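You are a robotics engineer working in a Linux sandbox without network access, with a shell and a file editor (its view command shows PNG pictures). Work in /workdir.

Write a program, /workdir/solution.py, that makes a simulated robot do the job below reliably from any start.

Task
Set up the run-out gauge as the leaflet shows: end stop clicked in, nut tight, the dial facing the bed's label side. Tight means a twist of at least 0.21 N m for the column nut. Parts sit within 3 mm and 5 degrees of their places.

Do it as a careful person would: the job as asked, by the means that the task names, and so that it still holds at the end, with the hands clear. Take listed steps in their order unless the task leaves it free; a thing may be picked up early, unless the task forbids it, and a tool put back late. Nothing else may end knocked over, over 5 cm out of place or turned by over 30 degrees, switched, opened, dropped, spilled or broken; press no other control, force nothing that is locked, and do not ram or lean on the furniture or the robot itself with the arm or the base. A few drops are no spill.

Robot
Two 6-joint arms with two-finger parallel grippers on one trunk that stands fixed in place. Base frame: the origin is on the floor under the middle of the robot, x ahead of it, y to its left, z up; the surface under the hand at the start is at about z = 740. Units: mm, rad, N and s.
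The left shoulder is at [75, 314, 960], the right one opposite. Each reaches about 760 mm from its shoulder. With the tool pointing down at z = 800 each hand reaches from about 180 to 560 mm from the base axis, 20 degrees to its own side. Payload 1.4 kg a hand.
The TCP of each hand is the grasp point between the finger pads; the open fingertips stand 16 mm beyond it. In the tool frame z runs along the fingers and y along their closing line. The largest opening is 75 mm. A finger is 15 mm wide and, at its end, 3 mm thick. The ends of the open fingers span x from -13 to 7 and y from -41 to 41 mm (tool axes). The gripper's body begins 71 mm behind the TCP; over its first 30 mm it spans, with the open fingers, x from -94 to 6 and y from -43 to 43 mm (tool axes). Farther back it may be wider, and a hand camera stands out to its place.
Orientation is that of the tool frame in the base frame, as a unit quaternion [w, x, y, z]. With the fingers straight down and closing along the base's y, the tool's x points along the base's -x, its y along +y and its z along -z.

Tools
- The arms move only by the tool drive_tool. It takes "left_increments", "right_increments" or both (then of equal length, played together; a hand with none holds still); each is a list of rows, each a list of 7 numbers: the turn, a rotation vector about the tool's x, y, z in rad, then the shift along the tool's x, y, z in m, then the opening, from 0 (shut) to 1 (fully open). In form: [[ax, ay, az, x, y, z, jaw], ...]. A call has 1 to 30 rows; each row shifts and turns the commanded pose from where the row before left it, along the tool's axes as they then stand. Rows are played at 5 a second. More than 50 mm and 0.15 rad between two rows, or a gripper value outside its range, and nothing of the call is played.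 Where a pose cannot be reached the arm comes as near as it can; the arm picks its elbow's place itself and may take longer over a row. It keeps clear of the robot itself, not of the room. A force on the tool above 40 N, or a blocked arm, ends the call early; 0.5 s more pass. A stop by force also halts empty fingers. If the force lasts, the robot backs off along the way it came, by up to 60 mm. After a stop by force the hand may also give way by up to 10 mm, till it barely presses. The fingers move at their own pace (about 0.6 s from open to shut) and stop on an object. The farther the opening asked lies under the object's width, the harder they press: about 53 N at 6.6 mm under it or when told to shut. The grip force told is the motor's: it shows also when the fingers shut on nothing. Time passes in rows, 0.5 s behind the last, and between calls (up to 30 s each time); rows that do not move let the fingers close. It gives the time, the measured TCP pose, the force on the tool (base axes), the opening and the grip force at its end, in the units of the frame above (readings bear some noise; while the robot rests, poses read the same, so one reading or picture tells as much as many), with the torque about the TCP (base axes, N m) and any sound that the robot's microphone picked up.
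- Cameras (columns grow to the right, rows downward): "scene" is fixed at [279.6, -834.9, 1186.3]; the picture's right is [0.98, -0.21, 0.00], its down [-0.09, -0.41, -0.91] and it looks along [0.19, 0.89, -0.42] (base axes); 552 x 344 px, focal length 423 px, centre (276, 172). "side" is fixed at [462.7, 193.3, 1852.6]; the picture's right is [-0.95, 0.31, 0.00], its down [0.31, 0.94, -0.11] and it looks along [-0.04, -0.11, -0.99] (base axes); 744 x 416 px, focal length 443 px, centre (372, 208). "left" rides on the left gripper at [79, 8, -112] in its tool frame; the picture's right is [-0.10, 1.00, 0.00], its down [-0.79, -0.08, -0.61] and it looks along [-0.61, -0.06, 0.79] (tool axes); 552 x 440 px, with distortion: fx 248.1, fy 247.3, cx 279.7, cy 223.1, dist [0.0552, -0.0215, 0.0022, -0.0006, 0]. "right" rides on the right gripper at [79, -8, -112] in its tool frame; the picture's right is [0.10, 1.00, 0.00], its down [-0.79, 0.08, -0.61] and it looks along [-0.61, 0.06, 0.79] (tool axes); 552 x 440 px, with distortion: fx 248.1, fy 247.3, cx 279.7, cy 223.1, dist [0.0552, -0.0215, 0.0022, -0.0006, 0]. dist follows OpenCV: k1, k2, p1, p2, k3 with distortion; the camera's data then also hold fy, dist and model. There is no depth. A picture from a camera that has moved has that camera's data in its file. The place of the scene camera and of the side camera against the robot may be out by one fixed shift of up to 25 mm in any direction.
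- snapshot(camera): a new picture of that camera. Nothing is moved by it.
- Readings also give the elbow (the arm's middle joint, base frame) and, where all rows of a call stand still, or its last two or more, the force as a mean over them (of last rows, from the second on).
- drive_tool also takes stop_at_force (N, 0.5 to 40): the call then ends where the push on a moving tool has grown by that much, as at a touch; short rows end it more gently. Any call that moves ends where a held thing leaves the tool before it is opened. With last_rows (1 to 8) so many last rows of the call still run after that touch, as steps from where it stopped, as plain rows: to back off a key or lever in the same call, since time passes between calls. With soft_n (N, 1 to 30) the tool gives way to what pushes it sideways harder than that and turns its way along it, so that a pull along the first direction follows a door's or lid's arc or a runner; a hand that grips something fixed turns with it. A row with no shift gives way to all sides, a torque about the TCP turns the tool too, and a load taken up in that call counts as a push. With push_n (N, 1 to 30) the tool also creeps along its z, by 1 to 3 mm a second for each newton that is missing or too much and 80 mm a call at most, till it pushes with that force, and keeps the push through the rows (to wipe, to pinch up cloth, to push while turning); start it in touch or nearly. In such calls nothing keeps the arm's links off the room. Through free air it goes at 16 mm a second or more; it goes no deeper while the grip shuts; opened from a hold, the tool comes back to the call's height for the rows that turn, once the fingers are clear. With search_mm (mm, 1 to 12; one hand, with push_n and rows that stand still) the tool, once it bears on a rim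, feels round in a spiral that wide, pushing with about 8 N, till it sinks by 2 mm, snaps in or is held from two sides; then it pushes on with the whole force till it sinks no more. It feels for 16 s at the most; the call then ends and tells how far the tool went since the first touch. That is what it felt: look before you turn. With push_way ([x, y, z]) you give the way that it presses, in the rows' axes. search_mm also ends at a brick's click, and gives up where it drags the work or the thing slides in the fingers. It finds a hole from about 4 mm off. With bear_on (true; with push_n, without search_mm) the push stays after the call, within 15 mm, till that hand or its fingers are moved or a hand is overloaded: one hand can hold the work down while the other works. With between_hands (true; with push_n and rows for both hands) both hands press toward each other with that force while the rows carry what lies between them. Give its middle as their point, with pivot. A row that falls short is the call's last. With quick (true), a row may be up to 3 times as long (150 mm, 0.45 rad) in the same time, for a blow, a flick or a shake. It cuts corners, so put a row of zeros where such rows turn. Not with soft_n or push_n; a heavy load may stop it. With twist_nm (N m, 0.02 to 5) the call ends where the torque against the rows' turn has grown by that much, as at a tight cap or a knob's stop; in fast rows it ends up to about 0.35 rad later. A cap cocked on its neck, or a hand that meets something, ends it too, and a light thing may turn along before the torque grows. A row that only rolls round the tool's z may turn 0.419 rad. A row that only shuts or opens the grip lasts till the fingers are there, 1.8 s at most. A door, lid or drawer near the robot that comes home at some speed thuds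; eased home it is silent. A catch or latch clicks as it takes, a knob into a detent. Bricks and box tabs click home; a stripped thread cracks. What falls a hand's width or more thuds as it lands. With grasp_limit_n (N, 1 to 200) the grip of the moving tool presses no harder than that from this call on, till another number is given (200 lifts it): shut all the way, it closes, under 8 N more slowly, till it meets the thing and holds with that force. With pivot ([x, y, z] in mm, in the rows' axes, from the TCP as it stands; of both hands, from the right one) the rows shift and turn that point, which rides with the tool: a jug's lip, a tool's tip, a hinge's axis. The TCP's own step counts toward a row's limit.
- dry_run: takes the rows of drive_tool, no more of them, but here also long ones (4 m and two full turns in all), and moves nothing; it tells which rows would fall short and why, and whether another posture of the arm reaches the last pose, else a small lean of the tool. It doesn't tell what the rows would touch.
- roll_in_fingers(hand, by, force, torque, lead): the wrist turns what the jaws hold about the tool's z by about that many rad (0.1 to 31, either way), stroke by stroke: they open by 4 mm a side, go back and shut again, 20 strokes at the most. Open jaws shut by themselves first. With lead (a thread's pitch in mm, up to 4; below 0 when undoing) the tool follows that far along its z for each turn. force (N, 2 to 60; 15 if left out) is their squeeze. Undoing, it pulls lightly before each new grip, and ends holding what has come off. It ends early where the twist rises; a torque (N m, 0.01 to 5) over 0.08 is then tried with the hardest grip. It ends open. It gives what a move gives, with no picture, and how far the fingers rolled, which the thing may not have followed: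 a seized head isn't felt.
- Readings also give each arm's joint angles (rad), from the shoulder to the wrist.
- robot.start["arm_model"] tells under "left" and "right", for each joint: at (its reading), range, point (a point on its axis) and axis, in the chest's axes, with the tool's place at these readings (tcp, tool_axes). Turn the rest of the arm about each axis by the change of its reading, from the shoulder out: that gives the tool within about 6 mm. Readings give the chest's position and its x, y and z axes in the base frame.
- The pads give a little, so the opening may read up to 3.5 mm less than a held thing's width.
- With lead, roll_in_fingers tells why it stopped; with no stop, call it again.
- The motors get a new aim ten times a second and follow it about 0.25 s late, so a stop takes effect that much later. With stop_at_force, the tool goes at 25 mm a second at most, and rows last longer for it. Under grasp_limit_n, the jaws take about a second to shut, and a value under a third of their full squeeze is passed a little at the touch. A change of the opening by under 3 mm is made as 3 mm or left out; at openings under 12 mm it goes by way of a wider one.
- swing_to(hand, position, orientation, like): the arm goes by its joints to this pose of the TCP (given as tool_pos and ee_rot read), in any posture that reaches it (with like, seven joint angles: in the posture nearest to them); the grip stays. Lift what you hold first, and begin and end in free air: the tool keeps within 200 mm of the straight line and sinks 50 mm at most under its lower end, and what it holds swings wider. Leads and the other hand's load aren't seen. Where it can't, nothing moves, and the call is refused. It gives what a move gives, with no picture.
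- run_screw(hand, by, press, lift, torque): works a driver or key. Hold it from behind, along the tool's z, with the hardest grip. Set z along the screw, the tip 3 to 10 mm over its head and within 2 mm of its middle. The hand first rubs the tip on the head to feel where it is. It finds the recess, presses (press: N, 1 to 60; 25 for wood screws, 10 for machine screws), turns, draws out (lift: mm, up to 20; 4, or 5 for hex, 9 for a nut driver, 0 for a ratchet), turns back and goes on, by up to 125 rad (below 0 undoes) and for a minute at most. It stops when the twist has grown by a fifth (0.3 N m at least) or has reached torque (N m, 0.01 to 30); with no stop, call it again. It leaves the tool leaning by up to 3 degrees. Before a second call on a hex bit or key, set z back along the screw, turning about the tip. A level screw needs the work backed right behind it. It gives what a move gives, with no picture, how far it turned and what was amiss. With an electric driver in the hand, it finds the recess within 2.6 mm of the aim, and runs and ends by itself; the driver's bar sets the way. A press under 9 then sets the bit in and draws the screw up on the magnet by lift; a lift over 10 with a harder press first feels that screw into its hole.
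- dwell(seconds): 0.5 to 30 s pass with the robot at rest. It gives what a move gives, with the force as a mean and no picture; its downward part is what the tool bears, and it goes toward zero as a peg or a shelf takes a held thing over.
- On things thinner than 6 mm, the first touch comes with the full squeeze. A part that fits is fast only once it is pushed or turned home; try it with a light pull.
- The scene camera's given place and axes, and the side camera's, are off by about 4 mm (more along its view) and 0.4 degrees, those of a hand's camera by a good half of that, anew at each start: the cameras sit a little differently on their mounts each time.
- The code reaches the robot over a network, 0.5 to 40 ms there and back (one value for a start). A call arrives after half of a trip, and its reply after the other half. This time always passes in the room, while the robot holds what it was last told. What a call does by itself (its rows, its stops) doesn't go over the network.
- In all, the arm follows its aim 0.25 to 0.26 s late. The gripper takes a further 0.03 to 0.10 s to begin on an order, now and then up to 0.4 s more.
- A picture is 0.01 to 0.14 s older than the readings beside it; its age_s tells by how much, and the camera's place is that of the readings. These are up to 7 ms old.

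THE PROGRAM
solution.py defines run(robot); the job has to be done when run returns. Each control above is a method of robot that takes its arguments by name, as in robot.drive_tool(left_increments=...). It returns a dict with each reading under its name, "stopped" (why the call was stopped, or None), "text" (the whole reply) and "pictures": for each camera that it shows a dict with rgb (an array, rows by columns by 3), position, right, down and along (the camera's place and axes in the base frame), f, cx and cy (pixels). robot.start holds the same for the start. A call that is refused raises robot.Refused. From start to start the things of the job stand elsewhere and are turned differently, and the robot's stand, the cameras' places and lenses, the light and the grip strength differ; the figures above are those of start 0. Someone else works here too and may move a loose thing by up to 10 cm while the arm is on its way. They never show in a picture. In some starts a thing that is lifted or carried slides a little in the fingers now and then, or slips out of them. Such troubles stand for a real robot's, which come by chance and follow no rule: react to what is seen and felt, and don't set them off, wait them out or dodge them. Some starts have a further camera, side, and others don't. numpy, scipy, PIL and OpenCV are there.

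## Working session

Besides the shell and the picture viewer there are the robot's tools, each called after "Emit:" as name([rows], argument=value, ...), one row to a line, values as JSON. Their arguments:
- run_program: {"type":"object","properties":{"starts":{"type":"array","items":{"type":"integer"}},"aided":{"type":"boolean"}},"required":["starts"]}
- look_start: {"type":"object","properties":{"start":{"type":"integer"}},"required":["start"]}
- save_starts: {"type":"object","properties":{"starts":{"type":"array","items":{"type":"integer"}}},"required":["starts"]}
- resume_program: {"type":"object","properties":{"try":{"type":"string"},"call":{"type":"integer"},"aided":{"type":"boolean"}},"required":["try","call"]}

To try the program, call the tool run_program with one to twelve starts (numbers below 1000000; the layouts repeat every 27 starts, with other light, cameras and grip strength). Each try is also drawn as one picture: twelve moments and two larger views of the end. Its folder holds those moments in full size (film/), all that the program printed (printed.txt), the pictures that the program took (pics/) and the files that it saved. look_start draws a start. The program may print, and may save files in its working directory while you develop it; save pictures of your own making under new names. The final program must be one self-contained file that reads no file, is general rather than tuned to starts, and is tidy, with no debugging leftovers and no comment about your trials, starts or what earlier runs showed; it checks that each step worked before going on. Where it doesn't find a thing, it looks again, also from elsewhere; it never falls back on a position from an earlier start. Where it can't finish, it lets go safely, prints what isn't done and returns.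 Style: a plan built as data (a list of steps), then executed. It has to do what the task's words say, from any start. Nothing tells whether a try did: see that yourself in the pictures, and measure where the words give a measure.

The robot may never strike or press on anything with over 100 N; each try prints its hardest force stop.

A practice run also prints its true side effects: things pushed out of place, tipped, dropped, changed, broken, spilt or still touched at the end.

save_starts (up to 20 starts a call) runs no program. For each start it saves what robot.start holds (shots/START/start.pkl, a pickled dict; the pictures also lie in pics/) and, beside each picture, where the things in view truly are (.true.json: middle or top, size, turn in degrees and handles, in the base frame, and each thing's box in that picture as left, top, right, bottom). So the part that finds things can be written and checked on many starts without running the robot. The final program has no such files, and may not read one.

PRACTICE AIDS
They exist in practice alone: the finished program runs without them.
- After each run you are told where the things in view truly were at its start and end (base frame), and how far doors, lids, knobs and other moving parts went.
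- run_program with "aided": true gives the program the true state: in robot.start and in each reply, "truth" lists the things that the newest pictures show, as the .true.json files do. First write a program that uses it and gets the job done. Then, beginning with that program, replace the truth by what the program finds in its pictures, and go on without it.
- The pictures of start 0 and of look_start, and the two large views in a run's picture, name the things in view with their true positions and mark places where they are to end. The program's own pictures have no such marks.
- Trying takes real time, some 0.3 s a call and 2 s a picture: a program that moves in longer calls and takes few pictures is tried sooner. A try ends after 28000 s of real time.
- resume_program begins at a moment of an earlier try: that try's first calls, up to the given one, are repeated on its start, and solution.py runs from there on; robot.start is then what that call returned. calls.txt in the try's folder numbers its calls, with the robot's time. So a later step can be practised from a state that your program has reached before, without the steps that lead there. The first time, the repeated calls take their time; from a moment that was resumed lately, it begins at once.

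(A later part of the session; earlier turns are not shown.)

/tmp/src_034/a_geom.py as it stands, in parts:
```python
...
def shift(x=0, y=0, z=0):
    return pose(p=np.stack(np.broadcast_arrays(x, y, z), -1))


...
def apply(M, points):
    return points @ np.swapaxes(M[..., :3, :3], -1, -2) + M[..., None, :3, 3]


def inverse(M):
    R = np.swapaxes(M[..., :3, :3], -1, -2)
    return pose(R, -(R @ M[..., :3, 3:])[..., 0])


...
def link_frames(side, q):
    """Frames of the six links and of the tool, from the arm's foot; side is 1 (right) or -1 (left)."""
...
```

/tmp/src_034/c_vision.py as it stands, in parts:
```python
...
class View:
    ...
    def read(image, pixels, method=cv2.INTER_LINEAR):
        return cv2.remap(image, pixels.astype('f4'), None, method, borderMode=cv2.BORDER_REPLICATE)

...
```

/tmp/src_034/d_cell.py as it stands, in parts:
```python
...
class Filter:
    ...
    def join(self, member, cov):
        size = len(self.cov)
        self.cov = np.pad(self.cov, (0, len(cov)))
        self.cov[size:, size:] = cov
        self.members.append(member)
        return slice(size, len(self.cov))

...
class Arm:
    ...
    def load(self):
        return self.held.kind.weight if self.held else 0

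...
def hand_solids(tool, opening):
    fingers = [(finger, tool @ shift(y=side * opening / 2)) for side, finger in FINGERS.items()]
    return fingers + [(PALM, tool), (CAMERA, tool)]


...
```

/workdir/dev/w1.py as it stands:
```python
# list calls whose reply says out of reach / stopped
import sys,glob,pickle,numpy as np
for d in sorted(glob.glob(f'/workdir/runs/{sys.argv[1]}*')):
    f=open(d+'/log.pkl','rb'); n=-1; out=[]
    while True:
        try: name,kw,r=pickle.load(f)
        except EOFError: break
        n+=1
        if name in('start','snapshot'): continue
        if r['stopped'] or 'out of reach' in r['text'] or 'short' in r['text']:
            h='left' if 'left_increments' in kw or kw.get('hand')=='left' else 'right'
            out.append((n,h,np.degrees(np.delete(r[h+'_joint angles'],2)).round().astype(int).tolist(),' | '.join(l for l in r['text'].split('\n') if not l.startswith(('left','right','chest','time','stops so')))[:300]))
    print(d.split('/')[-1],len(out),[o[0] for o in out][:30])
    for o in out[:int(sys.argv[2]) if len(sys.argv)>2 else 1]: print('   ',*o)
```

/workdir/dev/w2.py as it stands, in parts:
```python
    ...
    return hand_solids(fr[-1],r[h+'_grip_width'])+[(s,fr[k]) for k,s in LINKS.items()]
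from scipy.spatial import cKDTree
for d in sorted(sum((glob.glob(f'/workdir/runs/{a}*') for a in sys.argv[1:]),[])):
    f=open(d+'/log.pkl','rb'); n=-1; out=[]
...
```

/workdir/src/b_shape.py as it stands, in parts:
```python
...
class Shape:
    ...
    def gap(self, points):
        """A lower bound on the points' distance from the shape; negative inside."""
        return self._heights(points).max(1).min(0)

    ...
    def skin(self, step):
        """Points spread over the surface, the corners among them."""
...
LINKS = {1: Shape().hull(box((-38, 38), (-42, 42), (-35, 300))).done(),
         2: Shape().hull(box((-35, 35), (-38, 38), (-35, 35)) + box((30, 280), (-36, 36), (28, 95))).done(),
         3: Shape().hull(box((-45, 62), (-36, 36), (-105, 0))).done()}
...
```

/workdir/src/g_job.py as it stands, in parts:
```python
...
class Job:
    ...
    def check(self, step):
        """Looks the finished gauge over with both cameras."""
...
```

```bash
cd /workdir && sed -n '/## step 15/,$p' runs/037_start229/notes.txt | cut -c1-150 | head -20; python dev/w1.py 037 2 | cut -c1-330
```

```text
 835 ## step 15 check the gauge
 839 miss right 120.59 23.43
 840 TROUBLE check the gauge the right hand has not got to where it was sent
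 845 miss right 149.59 19.98
 846 TROUBLE check the gauge the right hand has not got to where it was sent
 851 miss right 135.77 17.03
 852 TROUBLE check the gauge the right hand has not got to where it was sent
 857    see l bed 0.74/0.61 d1.2 stand 0.70/0.56 d1.4
 857 confirm 0.06 0.21 [0.7] [0.0 0.1 -0.1 0.1 -0.0 -0.2]
 858    see l bed 0.78/0.60 d0.4 stand 0.72/0.57 d0.3
 858 confirm 0.08 0.46 [0.7] [0.1 0.2 -0.4 -0.1 0.1 -0.4]
 859    see l stand 0.74/0.55 d0.1 roller 0.83/0.63 d0.3
 859 confirm 0.37 0.20 [0.8] [-0.3 0.4 -0.2 0.1 -0.1 0.1]
 860    see l stand 0.74/0.57 d0.1 roller 0.86/0.77 d0.3
 860 confirm 0.30 0.36 [0.9] [-0.2 -0.2 -0.4 -0.0 0.4 0.0]
 861    see l stand 0.74/0.59 d0.1 roller 0.74/0.64 d0.2
 861 confirm 0.29 0.21 [0.7] [-0.2 0.3 -0.4 0.2 -0.1 -0.1]
 862    see l stand 0.74/0.59 d0.2 roller 0.88/0.73 d0.3
 862 confirm 0.27 0.11 [0.9] [-0.1 -0.1 -0.4 0.1 -0.1 0.1]
 863    see l bed 0.78/0.61 d0.3 stop 0.83/0.81 d0.3
037_start204 1 [427]
    427 left [56, 36, 77, 41, 87, -2] stopped in row 4 (left hand): the held thing left the tool; the commanded pose is now the measured one
037_start212 0 []
037_start214 2 [126, 150]
    126 left [15, 38, 78, 53, 88, -4] stopped in row 5 (left hand): the held thing left the tool; the commanded pose is now the measured one
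    150 left [3, 35, 87, 48, 68, -76] stopped in row 4 (left hand): the held thing left the tool; the commanded pose is now the measured one
037_start225 0 []
037_start226 0 []
037_start228 0 []
037_start229 8 [124, 175, 329, 534, 736, 839, 845, 851]
    124 left [-3, 30, 92, 49, 90, -3] stopped in row 4 (left hand): the held thing left the tool; the commanded pose is now the measured one
    175 left [-6, 35, 97, 39, 89, -8] stopped in row 1 (left hand): the held thing left the tool; the commanded pose is now the measured one
037_start231 1 [200]
    200 left [15, 50, 66, 40, 95, 19] stopped in row 4 (left hand): the held thing left the tool; the commanded pose is now the measured one
037_start233 0 []
037_start234 4 [67, 303, 311, 314]
    67 left [14, 27, 100, 49, 97, -24] stopped in row 4 (left hand): the held thing left the tool; the commanded pose is now the measured one
    303 right [5, 46, 72, 64, 35, -66] 
037_start239 0 []
037_start241 0 []
```

```bash
cd /workdir && sed -n 330,540p src/d_cell.py; python - <<'E'
import pickle,numpy as np
for s,ns in ((234,(303,311,314)),(229,(839,845,851))):
    f=open(f'runs/037_start{s}/log.pkl','rb'); n=-1
    while True:
        try: name,kw,r=pickle.load(f)
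        except EOFError: break
        n+=1
        if n in ns: print(s,n,[l for l in r['text'].split('\n') if 'short' in l or 'reach' in l],r['right_tool_pos'],r['left_tool_pos'],np.degrees(np.delete(r['right_joint angles'],2)).round(),np.degrees(np.delete(r['left_joint angles'],2)).round())
E
```

```text
        self.occupied, self.field = hull.points[hull.vertices], hull.equations
        self.fence = ConvexHull(np.r_[self.occupied, box((-100, 230), (-470, 560))]).equations
        self.floor = 0

    def other(self, arm):
        return self.arms[arm is self.arms[0]]

    def blockers(self, camera, arm, but):
        """What may hide things from an arm's camera at the given pose."""
        solids = [(t.shape, t.pose, -.3) for t in self.things if t.known and t is not but]
        solids += [(shape, M, .8) for shape, M in hand_solids(camera @ inverse(arm.camera.local), arm.opening)[:3]]
        solids += [(shape, M, 1.5) for shape, M in self.other(arm).solids()]
        back = inverse(camera)
        return [(shape, back @ M, grow) for shape, M, grow in solids]

    def snapshot(self, arm):
        return View(self.robot.snapshot(camera=arm.name)['pictures'][arm.name])

    def take_in(self, arm, frame, shape, result, offset=HERE):
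        """Gives a fit to the filter, less the certainty that blur and shading do not allow."""
        eye = inverse(result.pose)[:3, 3]
        far = np.linalg.norm(eye - shape.centre)
        sight = (eye - shape.centre) / far
        blur = .05 + far / 1800
        floor = np.diag([blur ** 2] * 3 + [(.001 + blur / shape.radius) ** 2] * 3)
        floor[:3, :3] += np.outer(sight, sight) * (far * blur / shape.radius) ** 2
        if shape is BAR.shape:   # the width of a thin, shiny rod says little about how far its ends are
            dip = np.r_[0, 0, 0, np.cross(sight, Z) / 4]
            floor += np.outer(dip, dip) + np.pad(np.outer(sight, sight), (0, 3)) * (far / 8) ** 2
        A = adjoint(pose(p=shape.centre))
        soften = adjoint(inverse(offset)).T @ np.linalg.inv(np.eye(6) + result.weight @ A @ floor @ A.T)
        self.belief.learn(frame, arm.camera, result.pose @ inverse(offset),
                          soften @ result.weight @ adjoint(inverse(offset)), soften @ result.pull)

    def check_mount(self, arm, view):
        """Fits the fingers' outlines, which tells how the camera sits on the hand."""
        for finger, offset in 2 * hand_solids(HERE, arm.opening)[:2] if arm.opening > 20 and not arm.held else ():
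            A = adjoint(inverse(offset))
            result = fit(view, finger, inverse(arm.camera.local) @ offset,
                         A @ self.belief.doubt(arm, arm.camera) @ A.T, [], self.rng)
            if result and result.found > .6:
                self.take_in(arm, arm, finger, result, offset)

    def match(self, arm, view, thing, extra=0, moved=HERE):
        """Fits a thing near its believed pose, or as much further off as extra allows."""
        M, A = self.belief.link(thing, arm.camera)
        cov = A @ self.belief.cov @ A.T + spread(.15, .15, .15, .15, .15, .15) + extra
        return fit(view, thing.shape, M @ moved, cov, self.blockers(arm.camera.pose, arm, thing), self.rng)

    def match_wider(self, arm, view, thing, result):
        """A better fit for a thing that may have had a small mishap, or else the given one."""
        wider = self.match(arm, view, thing, thing.slack())
        if (wider and wider.found > max(result.found + .1, FOUND) and wider.shown > .7 * result.shown
                and wider.surprise < 2.5 + 5 * (wider.found - result.found)):
            note('wider', thing.kind.name, result.found, wider.found, wider.surprise)
            thing.loosen(thing.slack())
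            return wider
        return result

    def match_slid(self, arm, view, thing, result):
        """A better fit for a held thing wherever it can have slid to between the fingers, or else the given one."""
        least, best = max(result.found + .12, FOUND), result
        slides = combine(pose(p=PAD), shift((-10, 0, 10)), shift(z=(-4, 6, 16, 26)), turn(Y, np.arange(-2, 3) * .33))
        for moved in inverse(thing.local) @ slides @ pose(p=-PAD) @ thing.local:
            A = adjoint(inverse(moved))
            trial = self.match(arm, view, thing, A @ thing.slack() @ A.T, moved)
            if trial and trial.shown > max(.6 * result.shown, .3):
                if (worth := trial.found - thing.kind.distance(HERE, moved) / 600) > least:
                    least, best = worth, trial
        if best is not result:
            note('slid in the fingers', thing.kind.distance(thing.pose, arm.camera.pose @ best.pose), result.found, least)
            thing.move(inverse(thing.pose) @ arm.camera.pose @ best.pose)
            thing.loosen(thing.slack() + spread(.5, .5, .5, 1, 1, 1))
        return best

    def observe(self, arm, view=None, last=(), within=380):
        """Updates all things that an arm's camera shows well; returns the fits by thing."""
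        view, fits, eye = view or self.snapshot(arm), {}, arm.camera.pose[:3, 3]
        far = {t: np.linalg.norm(t.middle - eye) for t in self.things if t.known}
        for thing in sorted(far, key=lambda t: (t in last, far[t] / t.shape.radius)):
            if thing in last or far[thing] < min(within, 14 * thing.shape.radius) + thing.shape.radius:
                result = self.match(arm, view, thing)
                if result and thing in last and thing.free and result.found < SURE:
                    result = self.match_wider(arm, view, thing, result)
                    if isinstance(thing.parent, Arm) and result.found < FOUND + .05:
                        result = self.match_slid(arm, view, thing, result)
                fits[thing] = result
                if result and result.found > SEEN and (result.shown > .3 or thing in last):
                    self.take_in(arm, thing, thing.shape, result)
                    thing.score = max(thing.score, result.found * (result.shown > .7))
        return fits

    def table_grid(self, arm, view, step, height=0):
        """Points over the table that the view shows, and their pixels."""
        x, y = np.meshgrid(*(np.arange(low, high, step) for low, high in ZONE.T))
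        points = np.c_[x.ravel(), y.ravel(), np.full(x.size, TABLE + height)]
        Q = apply(inverse(arm.camera.pose), points)
        shown = view.shows(Q) & (np.linalg.norm(Q, axis=1) < 620)
        return points[shown], Q[shown]

    def learn_table_colour(self, arm, view):
        """Takes the commonest colour where the table should be, if it is a grey."""
        points, Q = self.table_grid(arm, view, 14)
        Q = Q[(points[:, 0] > 280) & unhidden(Q, self.blockers(arm.camera.pose, arm, None))]
        if len(Q) > 100:
            colours = view.read(cv2.blur(view.image, (3, 3)), view.project(Q)[None])[0]
            tones = np.log(colours + 4) @ np.array([[0, 1, 0], [4, -4, 0], [0, -4, 4]]).T
            alike = np.abs(tones[:, None] - tones[::4]).max(-1) < .15
            arm.table_colour = np.median(colours[alike[:, alike.sum(0).argmax()]], 0)

    def guesses(self, arm, view, thing, mask):
        """Poses of a thing on the table whose outline best covers the mask, best first."""
        shape, back, found = thing.shape, inverse(arm.camera.pose), []
        inside = shape.skin(shape.radius / 3)
        inside = shape.centre + .9 * (inside[self.rng.permutation(len(inside))[:40]] - shape.centre)
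        step = np.clip(shape.radius / 6, 3.5, 9)
        for rest in thing.kind.stands:
            body = apply(rest, np.vstack(shape.corners))
            middle = (body.min(0) + body.max(0)) / 2
            spots, Q = self.table_grid(arm, view, step, middle[2] - TABLE)
            if not len(Q):
                continue
            near = cv2.blur(mask, (9, 9))[tuple(view.project(Q).astype(int).T[::-1])] > .15
            spots = self.rng.permutation(spots[near])[:1500]
            if not len(spots):
                continue
            ring = outline(*np.ptp(body, axis=0)[:2] + 14, 7, shape.radius / 5)[0] + [0, 0, TABLE - middle[2]]
            yaws = spins(Z, 36 if shape.radius > 40 else 24) @ pose(p=-middle) @ rest
            for yaw in yaws:
                marks = np.r_[apply(yaw, inside), apply(yaw @ inverse(rest) @ pose(p=middle), ring)]
                values = view.read(mask, view.project(apply(back, spots)[:, None] + marks @ back[:3, :3].T))
                scores = values[:, :len(inside)].mean(1) - .7 * values[:, len(inside):].mean(1)
                found += [(scores[k], pose(p=spots[k]) @ yaw) for k in np.argsort(-scores)[:12]]
        chosen = []
        for score, M in sorted(found, key=lambda entry: -entry[0]):
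            if score < .3 or len(chosen) == 10:
                break
            if all(thing.kind.distance(M, N) > .35 * shape.radius for _, N in chosen):
                chosen.append((score, M))
        return chosen, step

    def find(self, arm, view, thing):
        """Looks for a thing all over the table in one view; where it is known, only a better match counts."""
        kind, back, best = thing.kind, inverse(arm.camera.pose), (0, None, None)
        mask, others = view.coloured(kind.colours, arm.table_colour), self.blockers(arm.camera.pose, arm, None)
        for shape, M, _ in others:
            view.erase(mask, shape, M)
        guesses, step = self.guesses(arm, view, thing, mask)
        for score, M in guesses:
            if thing.known and np.linalg.norm(kind.middle(M) - thing.middle) < kind.shape.radius:
                continue
            blockers = others + [(t.shape, back @ M @ t.local, -.3) for t in self.things if t.parent is thing]
            A = adjoint(inverse(M)) @ arm.camera.motion()
            cov = A @ self.belief.cov @ A.T + thing.cov_in_room(100, 100, .1, .1, .1, 6, at=M)
            J = view.motion(back @ M, kind.shape.centre[None])[0]
            cov -= cov @ J.T @ np.linalg.solve(J @ cov @ J.T + np.eye(2) * (.7 * step) ** 2, J @ cov)
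            result = fit(view, kind.shape, back @ M, cov, blockers, self.rng)
            if result:
                thing.hints.append((score + result.found, kind.middle(M)))
                if result.shown > .55 and self.colours_agree(arm, view, kind, result.pose, blockers):
                    best = max(best, (result.found + .3 * score, M, result), key=lambda entry: entry[0])
        _, M, result = best
        if result and result.found > max(FOUND, (thing.score + .05) * thing.known):
            thing.lay(arm.camera.pose @ result.pose, M)
            thing.loosen(thing.cov_in_room(100, 100, 0, 0, 0, 30))
            thing.lost, thing.score, thing.hints = False, result.found, []
            self.take_in(arm, thing, thing.shape, result)
            self.tell_from_twins(arm, view, thing)

    def tell_from_twins(self, arm, view, thing):
        """Turns a thing on the table to whichever of its look-alike poses fits the view best."""
        if not thing.kind.telltale:
            return
        M, blockers = inverse(arm.camera.pose) @ thing.pose, self.blockers(arm.camera.pose, arm, thing)
        cov = thing.cov_in_room(1, 1, .3, .3, .3, 5)
        fits = [fit(view, thing.shape, M @ twin, cov, blockers, self.rng) for twin in thing.kind.twins]
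        scores = [result.evidence(*thing.kind.telltale) if result else 0 for result in fits]
        if max(scores) > 1.3 * max(scores[0], 0) + 1:
            thing.move(thing.kind.twins[np.argmax(scores)])
            thing.loosen(thing.cov_in_room(3, 3, 0, 0, 0, 10))
            self.take_in(arm, thing, thing.shape, fits[np.argmax(scores)])

    def scan(self, arm, shaken=()):
        """Takes a picture, updates what is known, and looks in it for what is lost and may stand on the table."""
        view = self.snapshot(arm)
        self.check_mount(arm, view)
        for thing, result in self.observe(arm, view, shaken, 520).items():
            if thing in shaken and result and result.shown > .6 and result.found < GONE:
                thing.lose()
        self.learn_table_colour(arm, view)
        for thing in sorted(self.things, key=lambda t: not t.lost) if arm.table_colour is not None else ():
            if thing.parent is None and thing.score < SURE and not thing.fell:
                self.find(arm, view, thing)
        return view

    @staticmethod
    def colours_agree(arm, view, kind, M, blockers):
        """Whether the marks that tell a thing's ends or faces apart have their colours, and some are in sight."""
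        votes, eye = [], inverse(M)[:3, 3]
        for colour, points in kind.marks:
            points = np.array(points, float)
            Q = apply(M, points)
            Q = Q[view.shows(Q) & unhidden(Q, blockers) & ~kind.shape.hides(eye, points, 0)]
            if len(Q):
                votes.append(view.read(view.coloured([colour], arm.table_colour), view.project(Q)[None]).mean() > .3)
        return not kind.marks or (bool(votes) and all(votes))

234 303 ['right hand out of reach, approached as far as the arm can: row 15 (row 15: the arm would meet the other arm; short by 14.0 mm and 0.052 rad)'] [481.4, -153.6, 882.1] [376.0, -90.4, 964.4] [  5.  46.  72.  64.  35. -66.] [ 64.  47.  50.  74. 146.  82.]
234 311 ['right hand out of reach, approached as far as the arm can: row 16 (row 16: the arm would meet the other arm; short by 16.0 mm and 0.035 rad)'] [496.2, -114.6, 919.0] [342.4, -95.1, 927.5] [  8.  50.  57.  67.  35. -35.] [ 69.  46.  62.  69. 121. -90.]
234 314 ['left hand out of reach, approached as far as the arm can: row 1 (row 1: the arm would meet the other arm; short by 10.0 mm and 0.0 rad)'] [496.9, -115.0, 918.6] [343.5, -94.5, 927.8] [  8.  50.  57.  67.  35. -35.] [ 69.  47.  62.  69. 121. -90.]
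229 839 ['right hand out of reach, approached as far as the arm can: row 21 (row 21: the arm would meet the other arm; short by 6.0 mm and 0.017 rad)'] [370.7, 57.3, 850.4] [443.6, 124.1, 940.8] [ 53.  26. 112.   0. 106.  21.] [18. 29. 78. 62. 84. 50.]
229 845 ['right hand out of reach, approached as far as the arm can: row 27 (row 27: the arm would meet the other arm; short by 3.0 mm and 0.0 rad)'] [407.1, 38.4, 843.7] [444.2, 125.7, 940.1] [ 51.  30. 110.  -3. 110.   1.] [17. 29. 78. 62. 84. 50.]
229 851 ['right hand out of reach, approached as far as the arm can: row 24 (row 24: the arm would meet the other arm; short by 16.0 mm and 0.035 rad)'] [396.9, 47.9, 851.2] [445.0, 127.2, 940.1] [ 52.  28. 112.  -5. 108.   4.] [17. 29. 78. 62. 85. 51.]
```

```bash
cd /workdir && python dev/ov.py 037_start234 252 259 262 275; cat dev/ov.py
```

```text
import sys,glob,cv2,numpy as np
sys.path.insert(0,'/workdir/dev'); from mont import mont
d=glob.glob(f'/workdir/runs/{sys.argv[1]}*')[0]; crop=[300,60,800,520]; k=1; cols=3; ims=[]
for a in sys.argv[2:]:
    if ',' in a: crop=list(map(int,a.split(',')))
    elif a[0]=='x': k=float(a[1:])
    elif a[0]=='c': cols=int(a[1:])
    else:
        im=cv2.imread(f'{d}/ov/{int(a):04d}.jpg')[crop[1]:crop[3],crop[0]:crop[2]]; im=cv2.resize(im,None,fx=k,fy=k,interpolation=cv2.INTER_AREA if k<1 else cv2.INTER_CUBIC); cv2.putText(im,a,(3,18),0,.6,(0,255,255),2); ims.append(im)
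mont(ims,min(cols,len(ims)),'/workdir/v/t.png')
```

View /workdir/v/t.png

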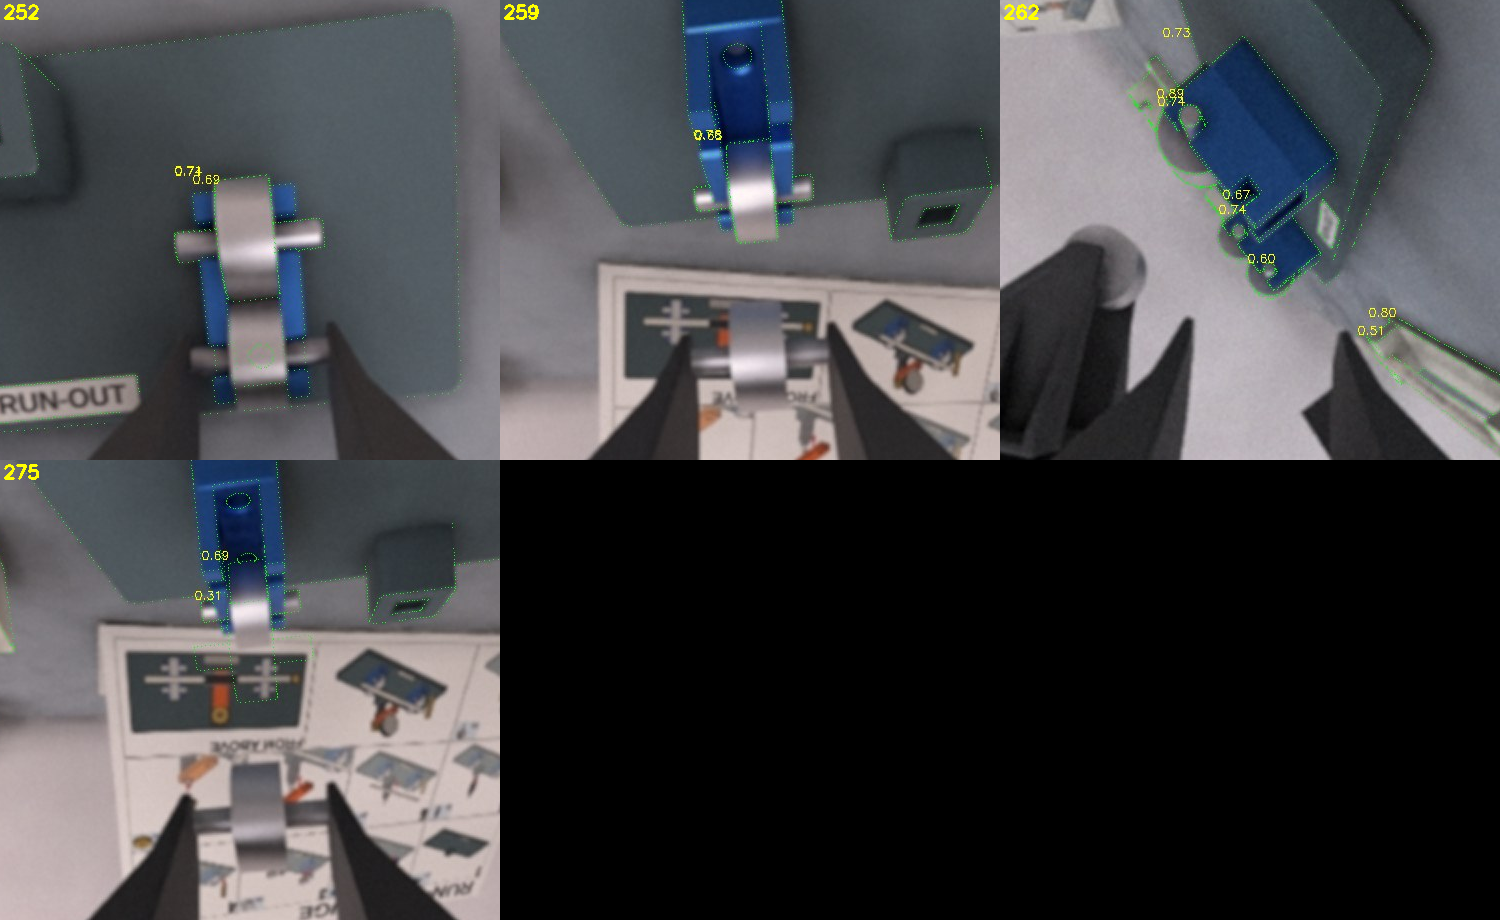

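```bash
cd /workdir
cat > dev/gd3.py <<'E'
import pickle,glob,sys
exec(''.join(open(f).read() for f in sorted(glob.glob('/workdir/src/[a-z]_*.py'))))
np.set_printoptions(precision=0,suppress=True,linewidth=200)
N=['f+','f-','palm','cam','L1','L2','L3']
def sol(r,h):
    side=-1 if h=='left' else 1; q=np.delete(r[h+'_joint angles'],2); F=[shift(60,-300*side,960)@M for M in link_frames(side,q)]
    return hand_solids(F[-1],r[h+'_grip_width'])+[(s,F[k]) for k,s in LINKS.items()]
def table(r):
    L,R=sol(r,'left'),sol(r,'right')
    return np.array([[b.gap(apply(inverse(B)@A,a.skin(8))).min() for b,B in R] for a,A in L])
def top(T): return [(N[i],N[j],round(T[i,j])) for i,j in zip(*np.unravel_index(np.argsort(T,None)[:5],T.shape))]
least=np.full((7,7),999.)
for d in sorted(glob.glob('/workdir/runs/037*')):
    f=open(d+'/log.pkl','rb'); n=-1; last=None
    while True:
        try: name,kw,r=pickle.load(f)
        except EOFError: break
        n+=1
        if name!='drive_tool': continue
        p=np.r_[r['left_tool_pos'],r['right_tool_pos']]
        if 'other arm' in r['text']: print(d[-3:],n,top(table(r))); last=p
        elif np.linalg.norm(p[:3]-p[3:])<200 and (last is None or np.abs(p-last).max()>15): least=np.minimum(least,table(r)); last=p
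print(N); print(least)
E
python dev/gd3.py
```

```text
229 839 [('palm', 'f+', 4), ('f+', 'f+', 6), ('L3', 'f+', 12), ('f-', 'f+', 17), ('f-', 'f-', 22)]
229 845 [('f+', 'f+', 4), ('palm', 'f+', 5), ('f-', 'f-', 7), ('palm', 'f-', 10), ('L3', 'f-', 14)]
229 851 [('palm', 'f+', 4), ('f+', 'f+', 4), ('f-', 'f-', 5), ('palm', 'f-', 9), ('L3', 'f+', 12)]
234 303 [('f-', 'f+', 20), ('palm', 'f+', 24), ('L3', 'L1', 38), ('L3', 'L2', 42), ('L3', 'f+', 43)]
234 311 [('L3', 'L1', 28), ('cam', 'f+', 32), ('L3', 'L2', 35), ('L2', 'L1', 49), ('L2', 'L2', 53)]
234 314 [('L3', 'L1', 29), ('cam', 'f+', 32), ('L3', 'L2', 35), ('L2', 'L1', 49), ('L2', 'L2', 53)]
['f+', 'f-', 'palm', 'cam', 'L1', 'L2', 'L3']
[[  3.   3.  20.  43. 156.  46.  36.]
 [  3.   3.  16.  16. 126.  39.  21.]
 [  4.   5.  30.  18.  92.  48.  25.]
 [  4.  11.  21.  52.  89.  44.  21.]
 [ 10.  14.  57.  37. 164.  65.  43.]
 [  3.   3.  18.  80.  73.  77.  29.]
 [  4.   3.  19.  29.  55.  55.  54.]]
```

```bash
cd /workdir && python - <<'E'
s=open('dev/gd3.py').read()
s=s.replace("b.gap(apply(inverse(B)@A,a.skin(8))).min() for","cKDTree(apply(B,b.skin(6))).query(apply(A,a.skin(6)))[0].min() for").replace("import pickle,","from scipy.spatial import cKDTree\nimport pickle,")
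open('dev/gd3.py','w').write(s)
E
timeout 550 python dev/gd3.py; grep -n "def gap" -A12 src/b_shape.py;  grep -n "def skin" -B2 -A16 src/b_shape.py
```

```text
229 839 [('cam', 'L3', 32), ('f+', 'f+', 44), ('f+', 'palm', 53), ('palm', 'f+', 55), ('f-', 'f+', 57)]
229 845 [('cam', 'L3', 33), ('f+', 'f+', 38), ('f-', 'palm', 46), ('f+', 'palm', 47), ('f-', 'f+', 48)]
229 851 [('cam', 'L3', 31), ('f+', 'f+', 44), ('f-', 'f-', 50), ('f-', 'palm', 52), ('f+', 'palm', 53)]
234 303 [('L3', 'L1', 41), ('L3', 'L2', 47), ('f-', 'f+', 69), ('L2', 'L1', 74), ('palm', 'L1', 76)]
234 311 [('L3', 'L1', 30), ('L3', 'L2', 38), ('L2', 'L1', 52), ('L2', 'L2', 58), ('palm', 'L1', 66)]
234 314 [('L3', 'L1', 30), ('L3', 'L2', 38), ('L2', 'L1', 52), ('L2', 'L2', 59), ('palm', 'L1', 66)]
['f+', 'f-', 'palm', 'cam', 'L1', 'L2', 'L3']
[[  9.   9.  27.  43. 172.  62.  39.]
 [  3.   9.  22.  19. 156.  51.  29.]
 [ 23.  23.  33.  24. 111.  63.  36.]
 [ 16.  21.  31.  75. 124.  58.  23.]
 [ 87. 135.  83.  51. 250. 106.  59.]
 [ 23.  28.  20. 100.  77.  78.  44.]
 [ 21.  27.  26.  30.  70.  55.  76.]]
99:    def gap(self, points):
100-        """A lower bound on the points' distance from the shape; negative inside."""
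101-        return self._heights(points).max(1).min(0)
102-
103-    def hides(self, eye, points, grow):
104-        """Whether the shape, grown a little, stands between the eye and the points."""
105-        a, b = self._heights(eye[None]) - grow, self._heights(points) - grow
106-        t = a / np.where(np.abs(a - b) < 1e-6, 1e-6, a - b)
107-        enter, leave = np.where(a >= b, t, 0).max(1), np.where(a < b, t, 1).min(1)
108-        return (np.maximum(enter, 0) < np.minimum(leave, 1)).any(0)
109-
110-    def contour(self, eye):
111-        """Points and tangents of the edges and outlines that face the eye."""
140-
141-    @lru_cache(None)
142:    def skin(self, step):
143-        """Points spread over the surface, the corners among them."""
144-        points = list(self.corners)
145-        for corners in self.corners:
146-            for triangle in corners[ConvexHull(corners).simplices]:
147-                n = int(2 * np.ptp(triangle, axis=0).max() / step) + 1
148-                i, j = np.nonzero(np.add.outer(np.arange(n + 1), np.arange(n + 1)) <= n)
149-                points.append(np.c_[i, j, n - i - j] @ triangle / n)
150-        points = np.vstack(points)
151-        points = points[self.gap(points) > -.1]
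152-        return points[np.unique(np.round(points / step), axis=0, return_index=True)[1]]
153-
154-
155-# ---------------------------------------------------------------------------------------- the gripper
156-
157-PAD = np.array([-.5, 0, 9])   # the point of the finger pads that is set on a part
158-TIP = np.array([1.5, 0, 16])  # the middle of the shut fingers' end
```

```bash
cd /workdir && for s in 231 233 225 214 229; do echo "=== $s"; grep -v "peck\|stroke" runs/037_start$s/notes.txt | grep -B6 -A1 "TROUBLE" | awk '/slipped|check the gauge/{skip=1} {buf=buf $0 "\n"} /^--$/{if(!skip) printf "%s", buf; buf=""; skip=0} END{if(!skip) printf "%s", buf}' | cut -c1-120; done
```

```text
=== 231
  93 held, off plan [0.3 0.5 -0.2 -0.4 0.5 0.3] opening 39.20
  93 carry fit 0.85
  95    see l roller 0.52/0.84 d0.6
  97 slid in the fingers 2.41 0.50 0.65
  97    see l stand 0.74/0.96 d0.4 roller 0.67/0.84 d2.4
  98    see r stand 0.74/1.00 d1.4 roller 0.71/0.61 d3.4
  98 TROUBLE fit the first roller the left arm does not reach so far
 100 carry fit 1.92
 102 miss left 7.09 20.35
 103 TROUBLE fit the first roller the left hand has not got to where it was sent
 105 carry fit 3.67
--
 381 nudged [-4.3 -0.8 -10.9]
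 384    see r holder 0.87/0.86 d2.7
 384 >> nudge
 387    see r arm 0.97/1.00 d4.1
 390 nudged [0.1 -3.4 1.9]
 393    see r arm 0.28/1.00 d15.3
 393 TROUBLE fit the dial arm the dial arm is not where it was
 395 >> search
 397    see r 
 399    see r arm 0.83/0.97 d9.6
 399 >> nudge
 402    see r arm 0.97/1.00 d2.1
 407 nudged [-2.0 0.3 -1.1]
 410    see r arm 0.23/1.00 d16.8
 410 TROUBLE fit the dial arm the dial arm is not where it was
 412 >> search
=== 233
 581 carry fit 1.17
 584 slid in the fingers 26.58 0.61 0.74
 584    see l dial 0.81/0.77 d26.6
 586 slid in the fingers 1.45 0.46 0.69
 586    see l arm 0.93/0.76 d0.3 dial 0.73/0.73 d1.4
 587    see r arm 0.89/0.90 d1.7 dial 0.72/0.83 d4.5
 587 TROUBLE fit the dial the left arm does not reach so far
 589 carry hand over 13.17
 589 >> hand_over
 591 miss left 12.19 11.00
 592 TROUBLE fit the dial the left hand has not got to where it was sent
 594 carry set down 1.11
 594 >> set_down
 596    see l dial 0.64/0.90 d3.2
 602    see l dial 0.16/0.82 d13.4
 602 TROUBLE fit the dial the dial is not where it was
 604 >> search
=== 225
 371    see l column 0.42/0.36 d0.5 nut 0.83/0.83 d5.5
 371 hover [1.3 -0.2 15.1 -1.1 -1.4 -0.0]
 382    see r column 0.75/0.35 d1.4 nut 0.79/1.00 d1.6
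 383 wider column nut 0.31 0.82 2.03
 383    see l column 0.76/0.30 d0.4 nut 0.82/1.00 d7.2
 383 confirm 0.50 5.83 [0.8 0.8] [-0.1 -1.0 -4.8 -5.7 1.2 0.7]
 383 TROUBLE fit the nut the nut does not sit in its place
 385 pick column nut left cost 3.54 tilt 39 w 28.00 at [589.9 39.8 857.9]
--
 624 confirm 0.40 0.86 [0.7] [0.5 -0.7 -0.4 -0.8 -0.3 0.3]
 624 == state 14 call 624 real 2014s
 624 ## step 14 fit the dial
 627    see r dial 0.70/1.00 d3.6
 627 >> nudge
 630    see r dial 0.16/1.00 d1.0
 630 TROUBLE fit the dial the dial is not where it was
 632 >> search
=== 214
 668    see r arm 0.82/0.32 d1.4 dial 0.75/0.93 d1.0
 669    see l arm 0.82/0.90 d0.2 dial 0.67/0.48 d1.6
 677    see r arm 0.78/0.33 d0.9 dial 0.75/0.92 d1.1
 678    see l arm 0.81/0.86 d0.5 dial 0.69/0.46 d2.0
 686    see r arm 0.66/0.32 d1.1 dial 0.74/0.93 d1.1
 687    see l arm 0.79/0.88 d0.4 dial 0.71/0.49 d1.1
 688 TROUBLE fit the dial the dial does not go in
 690 carry fit 4.36
=== 229
 786 == state 14 call 786 real 2791s
 786 ## step 14 fit the dial
 789    see r dial 0.67/1.00 d2.3
 789 pick dial right cost 4.48 tilt 29 w 55.00 at [328.4 -182.4 749.1]
 792    see r dial 0.80/1.00 d2.3
 794    see r dial 0.10/1.00 d0.5
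 794 TROUBLE fit the dial the dial is not where it was
 796 >> search
--
```

```bash
cd /workdir && ls runs/037_start233/ov | awk '$1>="0575" && $1<="0603"' | tr '\n' ' '; python dev/ov.py 037_start233 581 584 587 x0.8 300,160,800,620; grep -A24 "^ 669 hover" runs/037_start214/notes.txt | grep -v see | cut -c1-70 | awk 'NR%2==1'; sed -n '/^ 690 carry/,/state/p' runs/037_start214/notes.txt | cut -c1-100
```

```text
0575.jpg 0581.jpg 0584.jpg 0586.jpg 0587.jpg 0596.jpg 0602.jpg  690 carry fit 4.36
 693    see r dial 0.77/0.94 d1.1
 695    see r arm 0.86/0.32 d0.6 dial 0.78/0.93 d0.3
 696 wider dial 0.65 0.79 0.96
 696    see l arm 0.80/0.90 d1.3 dial 0.79/0.58 d3.6
 698    see r arm 0.89/0.27 d1.5 dial 0.75/0.93 d3.7
 699    see l arm 0.77/0.90 d0.6 dial 0.73/0.59 d1.4
 699 hover [0.2 -1.2 41.6 -2.0 2.0 0.2]
 700   peck 0 aim [0.0 0.0] miss [-0.3 -2.7 34.7]
 701   peck 0 aim [0.1 1.1] miss [-1.6 0.1 26.6]
 702   peck 0 aim [0.7 0.8] miss [-1.1 0.4 22.6]
 703   peck 0 aim [1.0 0.4] miss [-0.8 -0.3 17.9]
 704   peck 0 aim [1.1 0.5] miss [-0.7 0.3 11.2]
 705   peck 0 aim [1.1 0.2] miss [-1.2 0.4 4.4]
 706   peck 0 aim [1.3 0.0] miss [0.3 -0.2 1.9]
 707   peck 1 aim [0.5 0.4] miss [0.1 -1.0 1.1]
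 711    see r arm 0.88/0.30 d1.0 dial 0.67/0.97 d3.6
 712    see l arm 0.79/0.79 d0.6 dial 0.79/0.81 d0.9
 712 confirm 1.27 1.72 [0.7 0.8] [1.5 -1.1 0.9 -0.3 -1.7 -0.2]
 712 == state 15 call 712 real 2569s
```

View /workdir/v/t.png

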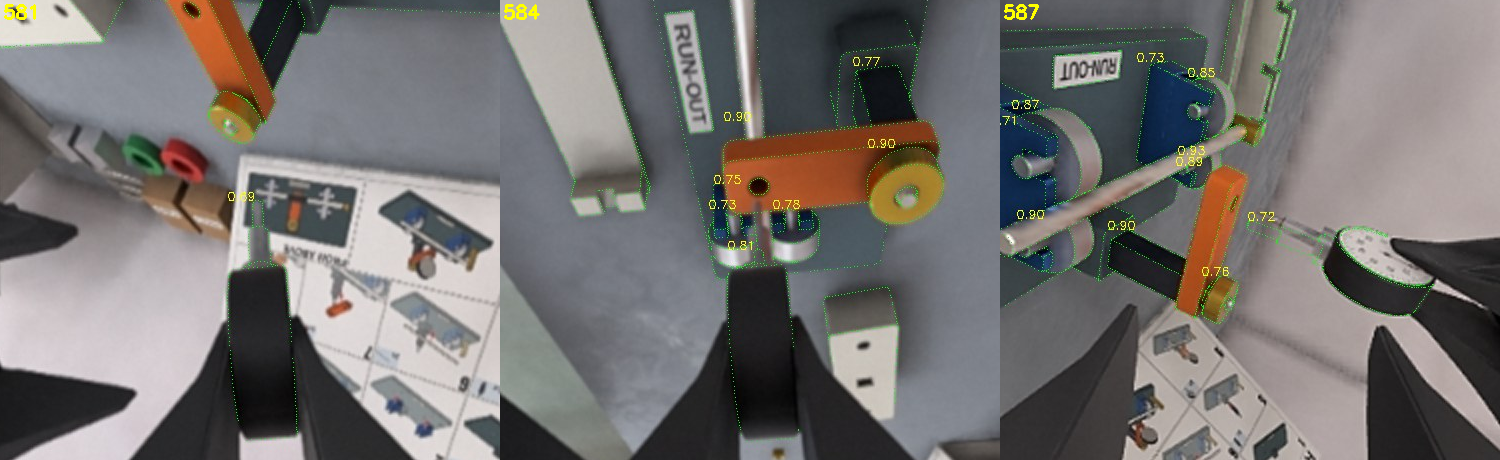

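```bash
cd /workdir && for f in runs/03[237]_start*/notes.txt; do awk -v f=$(echo $f | sed 's/runs.//; s/_start/:/; s/.notes.txt//') '/slid in the fingers/{if($6>5){s=f" "$1" d"$6" "$7">"$8; getline; print s, $3, $(NF-2)} else n++} END{}' $f; done | paste -sd'|' | fold -w 220; echo; grep -h "slid in the fingers" runs/03[237]_start*/notes.txt | wc -l; grep -h " see " runs/03[237]_start*/notes.txt | wc -l; sed -n 95,188p src/c_vision.py
```

```text
032:125 337 d7.38 0.54>0.82 l arm|033:138 722 d39.59 0.58>0.76 l dial|033:146 925 d6.61 0.57>0.70 r dial|033:155 447 d15.90 0.56>0.92 r arm|037:212 586 d28.01 0.50>0.76 l dial|037:229 174 d21.99 0.34>0.85 l roller|037:23
1 730 d9.64 0.36>0.61 l dial|037:233 584 d26.58 0.61>0.74 l dial|037:234 252 d33.92 0.46>0.68 l roller|037:234 259 d43.58 0.29>0.73 l roller|037:234 281 d43.92 0.30>0.68 r roller|037:234 287 d43.58 0.20>0.72 l roller|037
:234 310 d40.87 0.40>0.57 l roller|037:239 596 d32.10 0.57>0.69 r dial

25
7445
            if Q[:, 2].min() > 20:
                cv2.fillConvexPoly(mask, cv2.convexHull(self.project(Q).round().astype('i4')), 0)


def unhidden(points, blockers):
    """Which points (camera frame) no blocker hides; a blocker is a shape, its pose and a margin."""
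    free, rays = np.ones(len(points), bool), unit(points)
    for shape, M, grow in blockers:
        centre = M[:3, :3] @ shape.centre + M[:3, 3]
        ahead = rays @ centre
        near = np.flatnonzero(free & (centre @ centre - np.maximum(ahead, 0) ** 2 < (shape.radius + 5) ** 2))
        if len(near):
            back = inverse(M)
            free[near] = ~shape.hides(back[:3, 3], apply(back, points[near]), grow)
    return free


def visible_edges(view, shape, M, blockers, rng):
    """Edge points and tangents that the view should show, their weights, and their share of all."""
    eye = inverse(M)[:3, 3]
    points, tangents = shape.contour(eye)
    scale = view.normals(M, points, tangents)[2]
    weights = np.minimum(scale * shape.step / 1.5, 1) * (scale * np.linalg.norm(eye - points, axis=1) > .25 * view.f[0])
    keep = np.flatnonzero(rng.random(len(points)) < weights * min(1, 700 / (weights.sum() + 1)))
    keep = keep[~shape.hides(eye, points[keep], -.35)]
    Q = apply(M, points[keep])
    shown = view.shows(Q) & unhidden(Q, blockers)
    return points[keep[shown]], tangents[keep[shown]], shown.sum() / max(len(keep), 1)


def search(view, M, points, tangents, cov, rng):
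    """The change of pose, drawn from cov, that best lays the edge points on the picture's edges."""
    some = rng.permutation(len(points))[:200]
    pixels, n, _ = view.normals(M, points[some], tangents[some])
    wanted = np.c_[n[:, 0] ** 2 - n[:, 1] ** 2, 2 * n[:, 0] * n[:, 1]].astype('f4').ravel() / len(n)
    values, vectors = np.linalg.eigh(cov)
    modes = vectors * np.sqrt(np.maximum(values, 0))
    moves = (view.motion(M, points[some]) @ modes).reshape(-1, 6)
    _, sizes, order = np.linalg.svd(moves, full_matrices=False)
    sizes = sizes / np.sqrt(len(n)) + 1e-9
    moves, modes = (moves @ order.T).astype('f4'), modes @ order.T
    z = rng.standard_normal((int(np.clip(40 * np.prod(np.maximum(sizes, 1)), 200, 3000)), 6)) * 1.2 * (sizes > .4)
    z[0] = 0
    for blur, jitter, keep in ((3, 0, 30), (3, 2, 25), (1.5, 1.5, 20), (1.5, 1, 15), (.7, .7, 10), (.7, .4, 1)):
        if jitter:
            z = np.r_[z, np.repeat(z, 12, 0) + rng.standard_normal((12 * len(z), 6)) * np.minimum(jitter / sizes, .5)]
        moved = (z.astype('f4') @ moves.T).reshape(len(z), -1, 2) + pixels.astype('f4')
        found = view.read(view.edge_field(blur), moved)
        z = z[np.argsort(.004 * (z * z).sum(1) - found.reshape(len(z), -1) @ wanted)[:keep]]
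    return modes @ z[0]


@dataclass
class Fit:
    """A pose in the camera's frame, with the curvature and the slope of the evidence for it."""
    pose: np.ndarray
    weight: np.ndarray
    pull: np.ndarray
    found: float   # share of the expected edges that were found, in the worst direction
    shown: float   # share of the edges that nothing hides
    surprise: float   # how many deviations it lies from the prior pose
    points: np.ndarray
    trust: np.ndarray

    def evidence(self, low, high):
        """How much the edges within a box speak for this pose."""
        return (self.trust - .15)[((self.points > low) & (self.points < high)).all(1)].sum()


def fit(view, shape, prior, cov, blockers, rng):
    """Fits a shape near a prior pose to the view; None if too little of it is in sight."""
    M = prior
    points, tangents, shown = visible_edges(view, shape, M, blockers, rng)
    if len(points) >= 20:
        J = view.motion(M, points)
        if np.einsum('nij,jk,nik->n', J, cov, J).mean() > .8:
            M = M @ from_vector(search(view, M, points, tangents, cov, rng))
            points, tangents, shown = visible_edges(view, shape, M, blockers, rng)
    if len(points) < 20:
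        return None
    for reach, sigma in ((3, 1.3), (2.5, 1.), (2, .8), (2, .7), (2, .7)):
        pixels, normals, _ = view.normals(M, points, tangents)
        offsets, clear = view.nearest_edges(pixels, normals, reach, sigma)
        trust = clear / (1 + (offsets / sigma) ** 2) ** 2
        J = np.einsum('ni,nij->nj', normals, view.motion(M, points))
        w = trust / (.3 ** 2 * (1 + trust.sum() / 40))
        weight, pull, gone = J.T @ (J * w[:, None]), J.T @ (w * offsets), to_vector(inverse(prior) @ M)
        step = np.linalg.solve(np.eye(6) + cov @ weight, cov @ (pull + weight @ gone)) - gone
        M, pull = M @ from_vector(step), pull - weight @ step
    floor, trust = 4 * np.eye(2), clear / (1 + offsets ** 4)
    found = np.linalg.solve(normals.T @ normals + floor, normals.T @ (normals * trust[:, None]) + floor * trust.mean())
    surprise = np.sqrt(gone @ np.linalg.solve(cov + spread(.3, .3, .3, .5, .5, .5), gone))
    return Fit(M, weight, pull, np.linalg.eigvals(found).real.min(), shown, surprise, points, trust)
```

```bash
cd /workdir && for e in 037_start212:586 037_start239:596 033_start138:722 037_start231:730; do r=${e%:*}; n=${e#*:}; echo "== $e"; grep -B5 -A7 "^ $n slid" runs/$r/notes.txt | grep -v peck | cut -c1-90; done; python - <<'E'
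import cv2,glob,numpy as np
rows=[]
for r,n in (('037_start212',586),('037_start239',596),('033_start138',722),('037_start229',174)):
    F=sorted(glob.glob(f'runs/{r}/ov/*.jpg')); k=[int(f[-8:-4]) for f in F].index(n)
    ims=[]
    for f in F[k-1:k+3]:
        im=cv2.resize(cv2.imread(f)[160:640,300:820],None,fx=.62,fy=.62,interpolation=cv2.INTER_AREA); cv2.putText(im,r[-3:]+' '+f[-8:-4],(3,18),0,.6,(0,255,255),2); ims.append(im)
    rows.append(np.hstack(ims))
cv2.imwrite('v/t.png',np.vstack(rows))
E
```

```text
== 037_start212:586
 573    see l dial 0.83/0.79 d1.2
 575    see l dial 0.85/0.80 d0.6
 577    see l dial 0.84/0.80 d0.8
 583    see l dial 0.83/0.99 d14.3
 583 carry fit 0.78
 586 slid in the fingers 28.01 0.50 0.76
 586    see l dial 0.78/0.95 d28.0
 589 wider dial 0.50 0.75 1.34
 589    see l arm 0.84/0.14 d0.2 dial 0.75/0.97 d16.1
 590    see r arm 0.70/0.94 d1.4 dial 0.58/0.90 d4.1
 592    see l arm 0.95/0.29 d0.6 dial 0.71/0.89 d0.5
 593    see r arm 0.68/0.94 d0.8 dial 0.53/0.91 d1.6
 593 hover [1.3 0.0 40.8 0.2 0.2 -0.2]
== 037_start239:596
 588    see l dial 0.81/0.98 d14.2
 588 carry fit 0.81
 592    see l dial 0.65/0.92 d9.3
 595 wider dial 0.47 0.67 1.29
 595    see l arm 0.73/0.39 d0.6 dial 0.67/0.88 d13.6
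 596 slid in the fingers 32.10 0.57 0.69
 596    see r arm 0.75/0.83 d1.0 dial 0.73/0.78 d31.8
 598    see l arm 0.85/0.39 d0.3 dial 0.69/0.89 d1.4
 599    see r arm 0.76/0.82 d0.9 dial 0.71/0.84 d0.9
 599 hover [0.6 1.8 40.8 0.4 -0.1 0.4]
== 033_start138:722
 714 carry fit 0.81
 717    see l dial 0.64/1.00 d2.4
 719    see l arm 0.93/0.75 d0.2 dial 0.67/1.00 d0.8
 720 wider dial 0.32 0.66 2.03
 720    see r arm 0.90/0.84 d1.4 dial 0.66/0.93 d14.9
 722 slid in the fingers 39.59 0.58 0.76
 722    see l arm 0.83/0.77 d0.6 dial 0.82/1.00 d39.6
 723 wider dial 0.50 0.78 2.98
 723    see r arm 0.87/0.80 d0.3 dial 0.78/0.92 d21.2
 723 hover [9.4 -0.9 42.3 0.1 -14.4 0.3]
 724 TROUBLE fit the dial the dial does not go in
 726 carry fit 3.11
 729    see l dial 0.76/0.99 d7.6
== 037_start231:730
 723 miss right 4.51 0.70
 724    see r dial 0.59/0.97 d6.1
 726    see r arm 0.60/0.72 d1.0 dial 0.59/0.97 d0.3
 727    see l arm 0.88/0.72 d2.2 dial 0.27/0.68 d2.1
 729    see r arm 0.58/0.76 d1.0 dial 0.59/0.97 d0.2
 730 slid in the fingers 9.64 0.36 0.61
 730    see l arm 0.88/0.73 d0.6 dial 0.64/0.83 d9.6
 730 hover [1.2 1.8 40.8 -5.8 -1.2 1.0]
```

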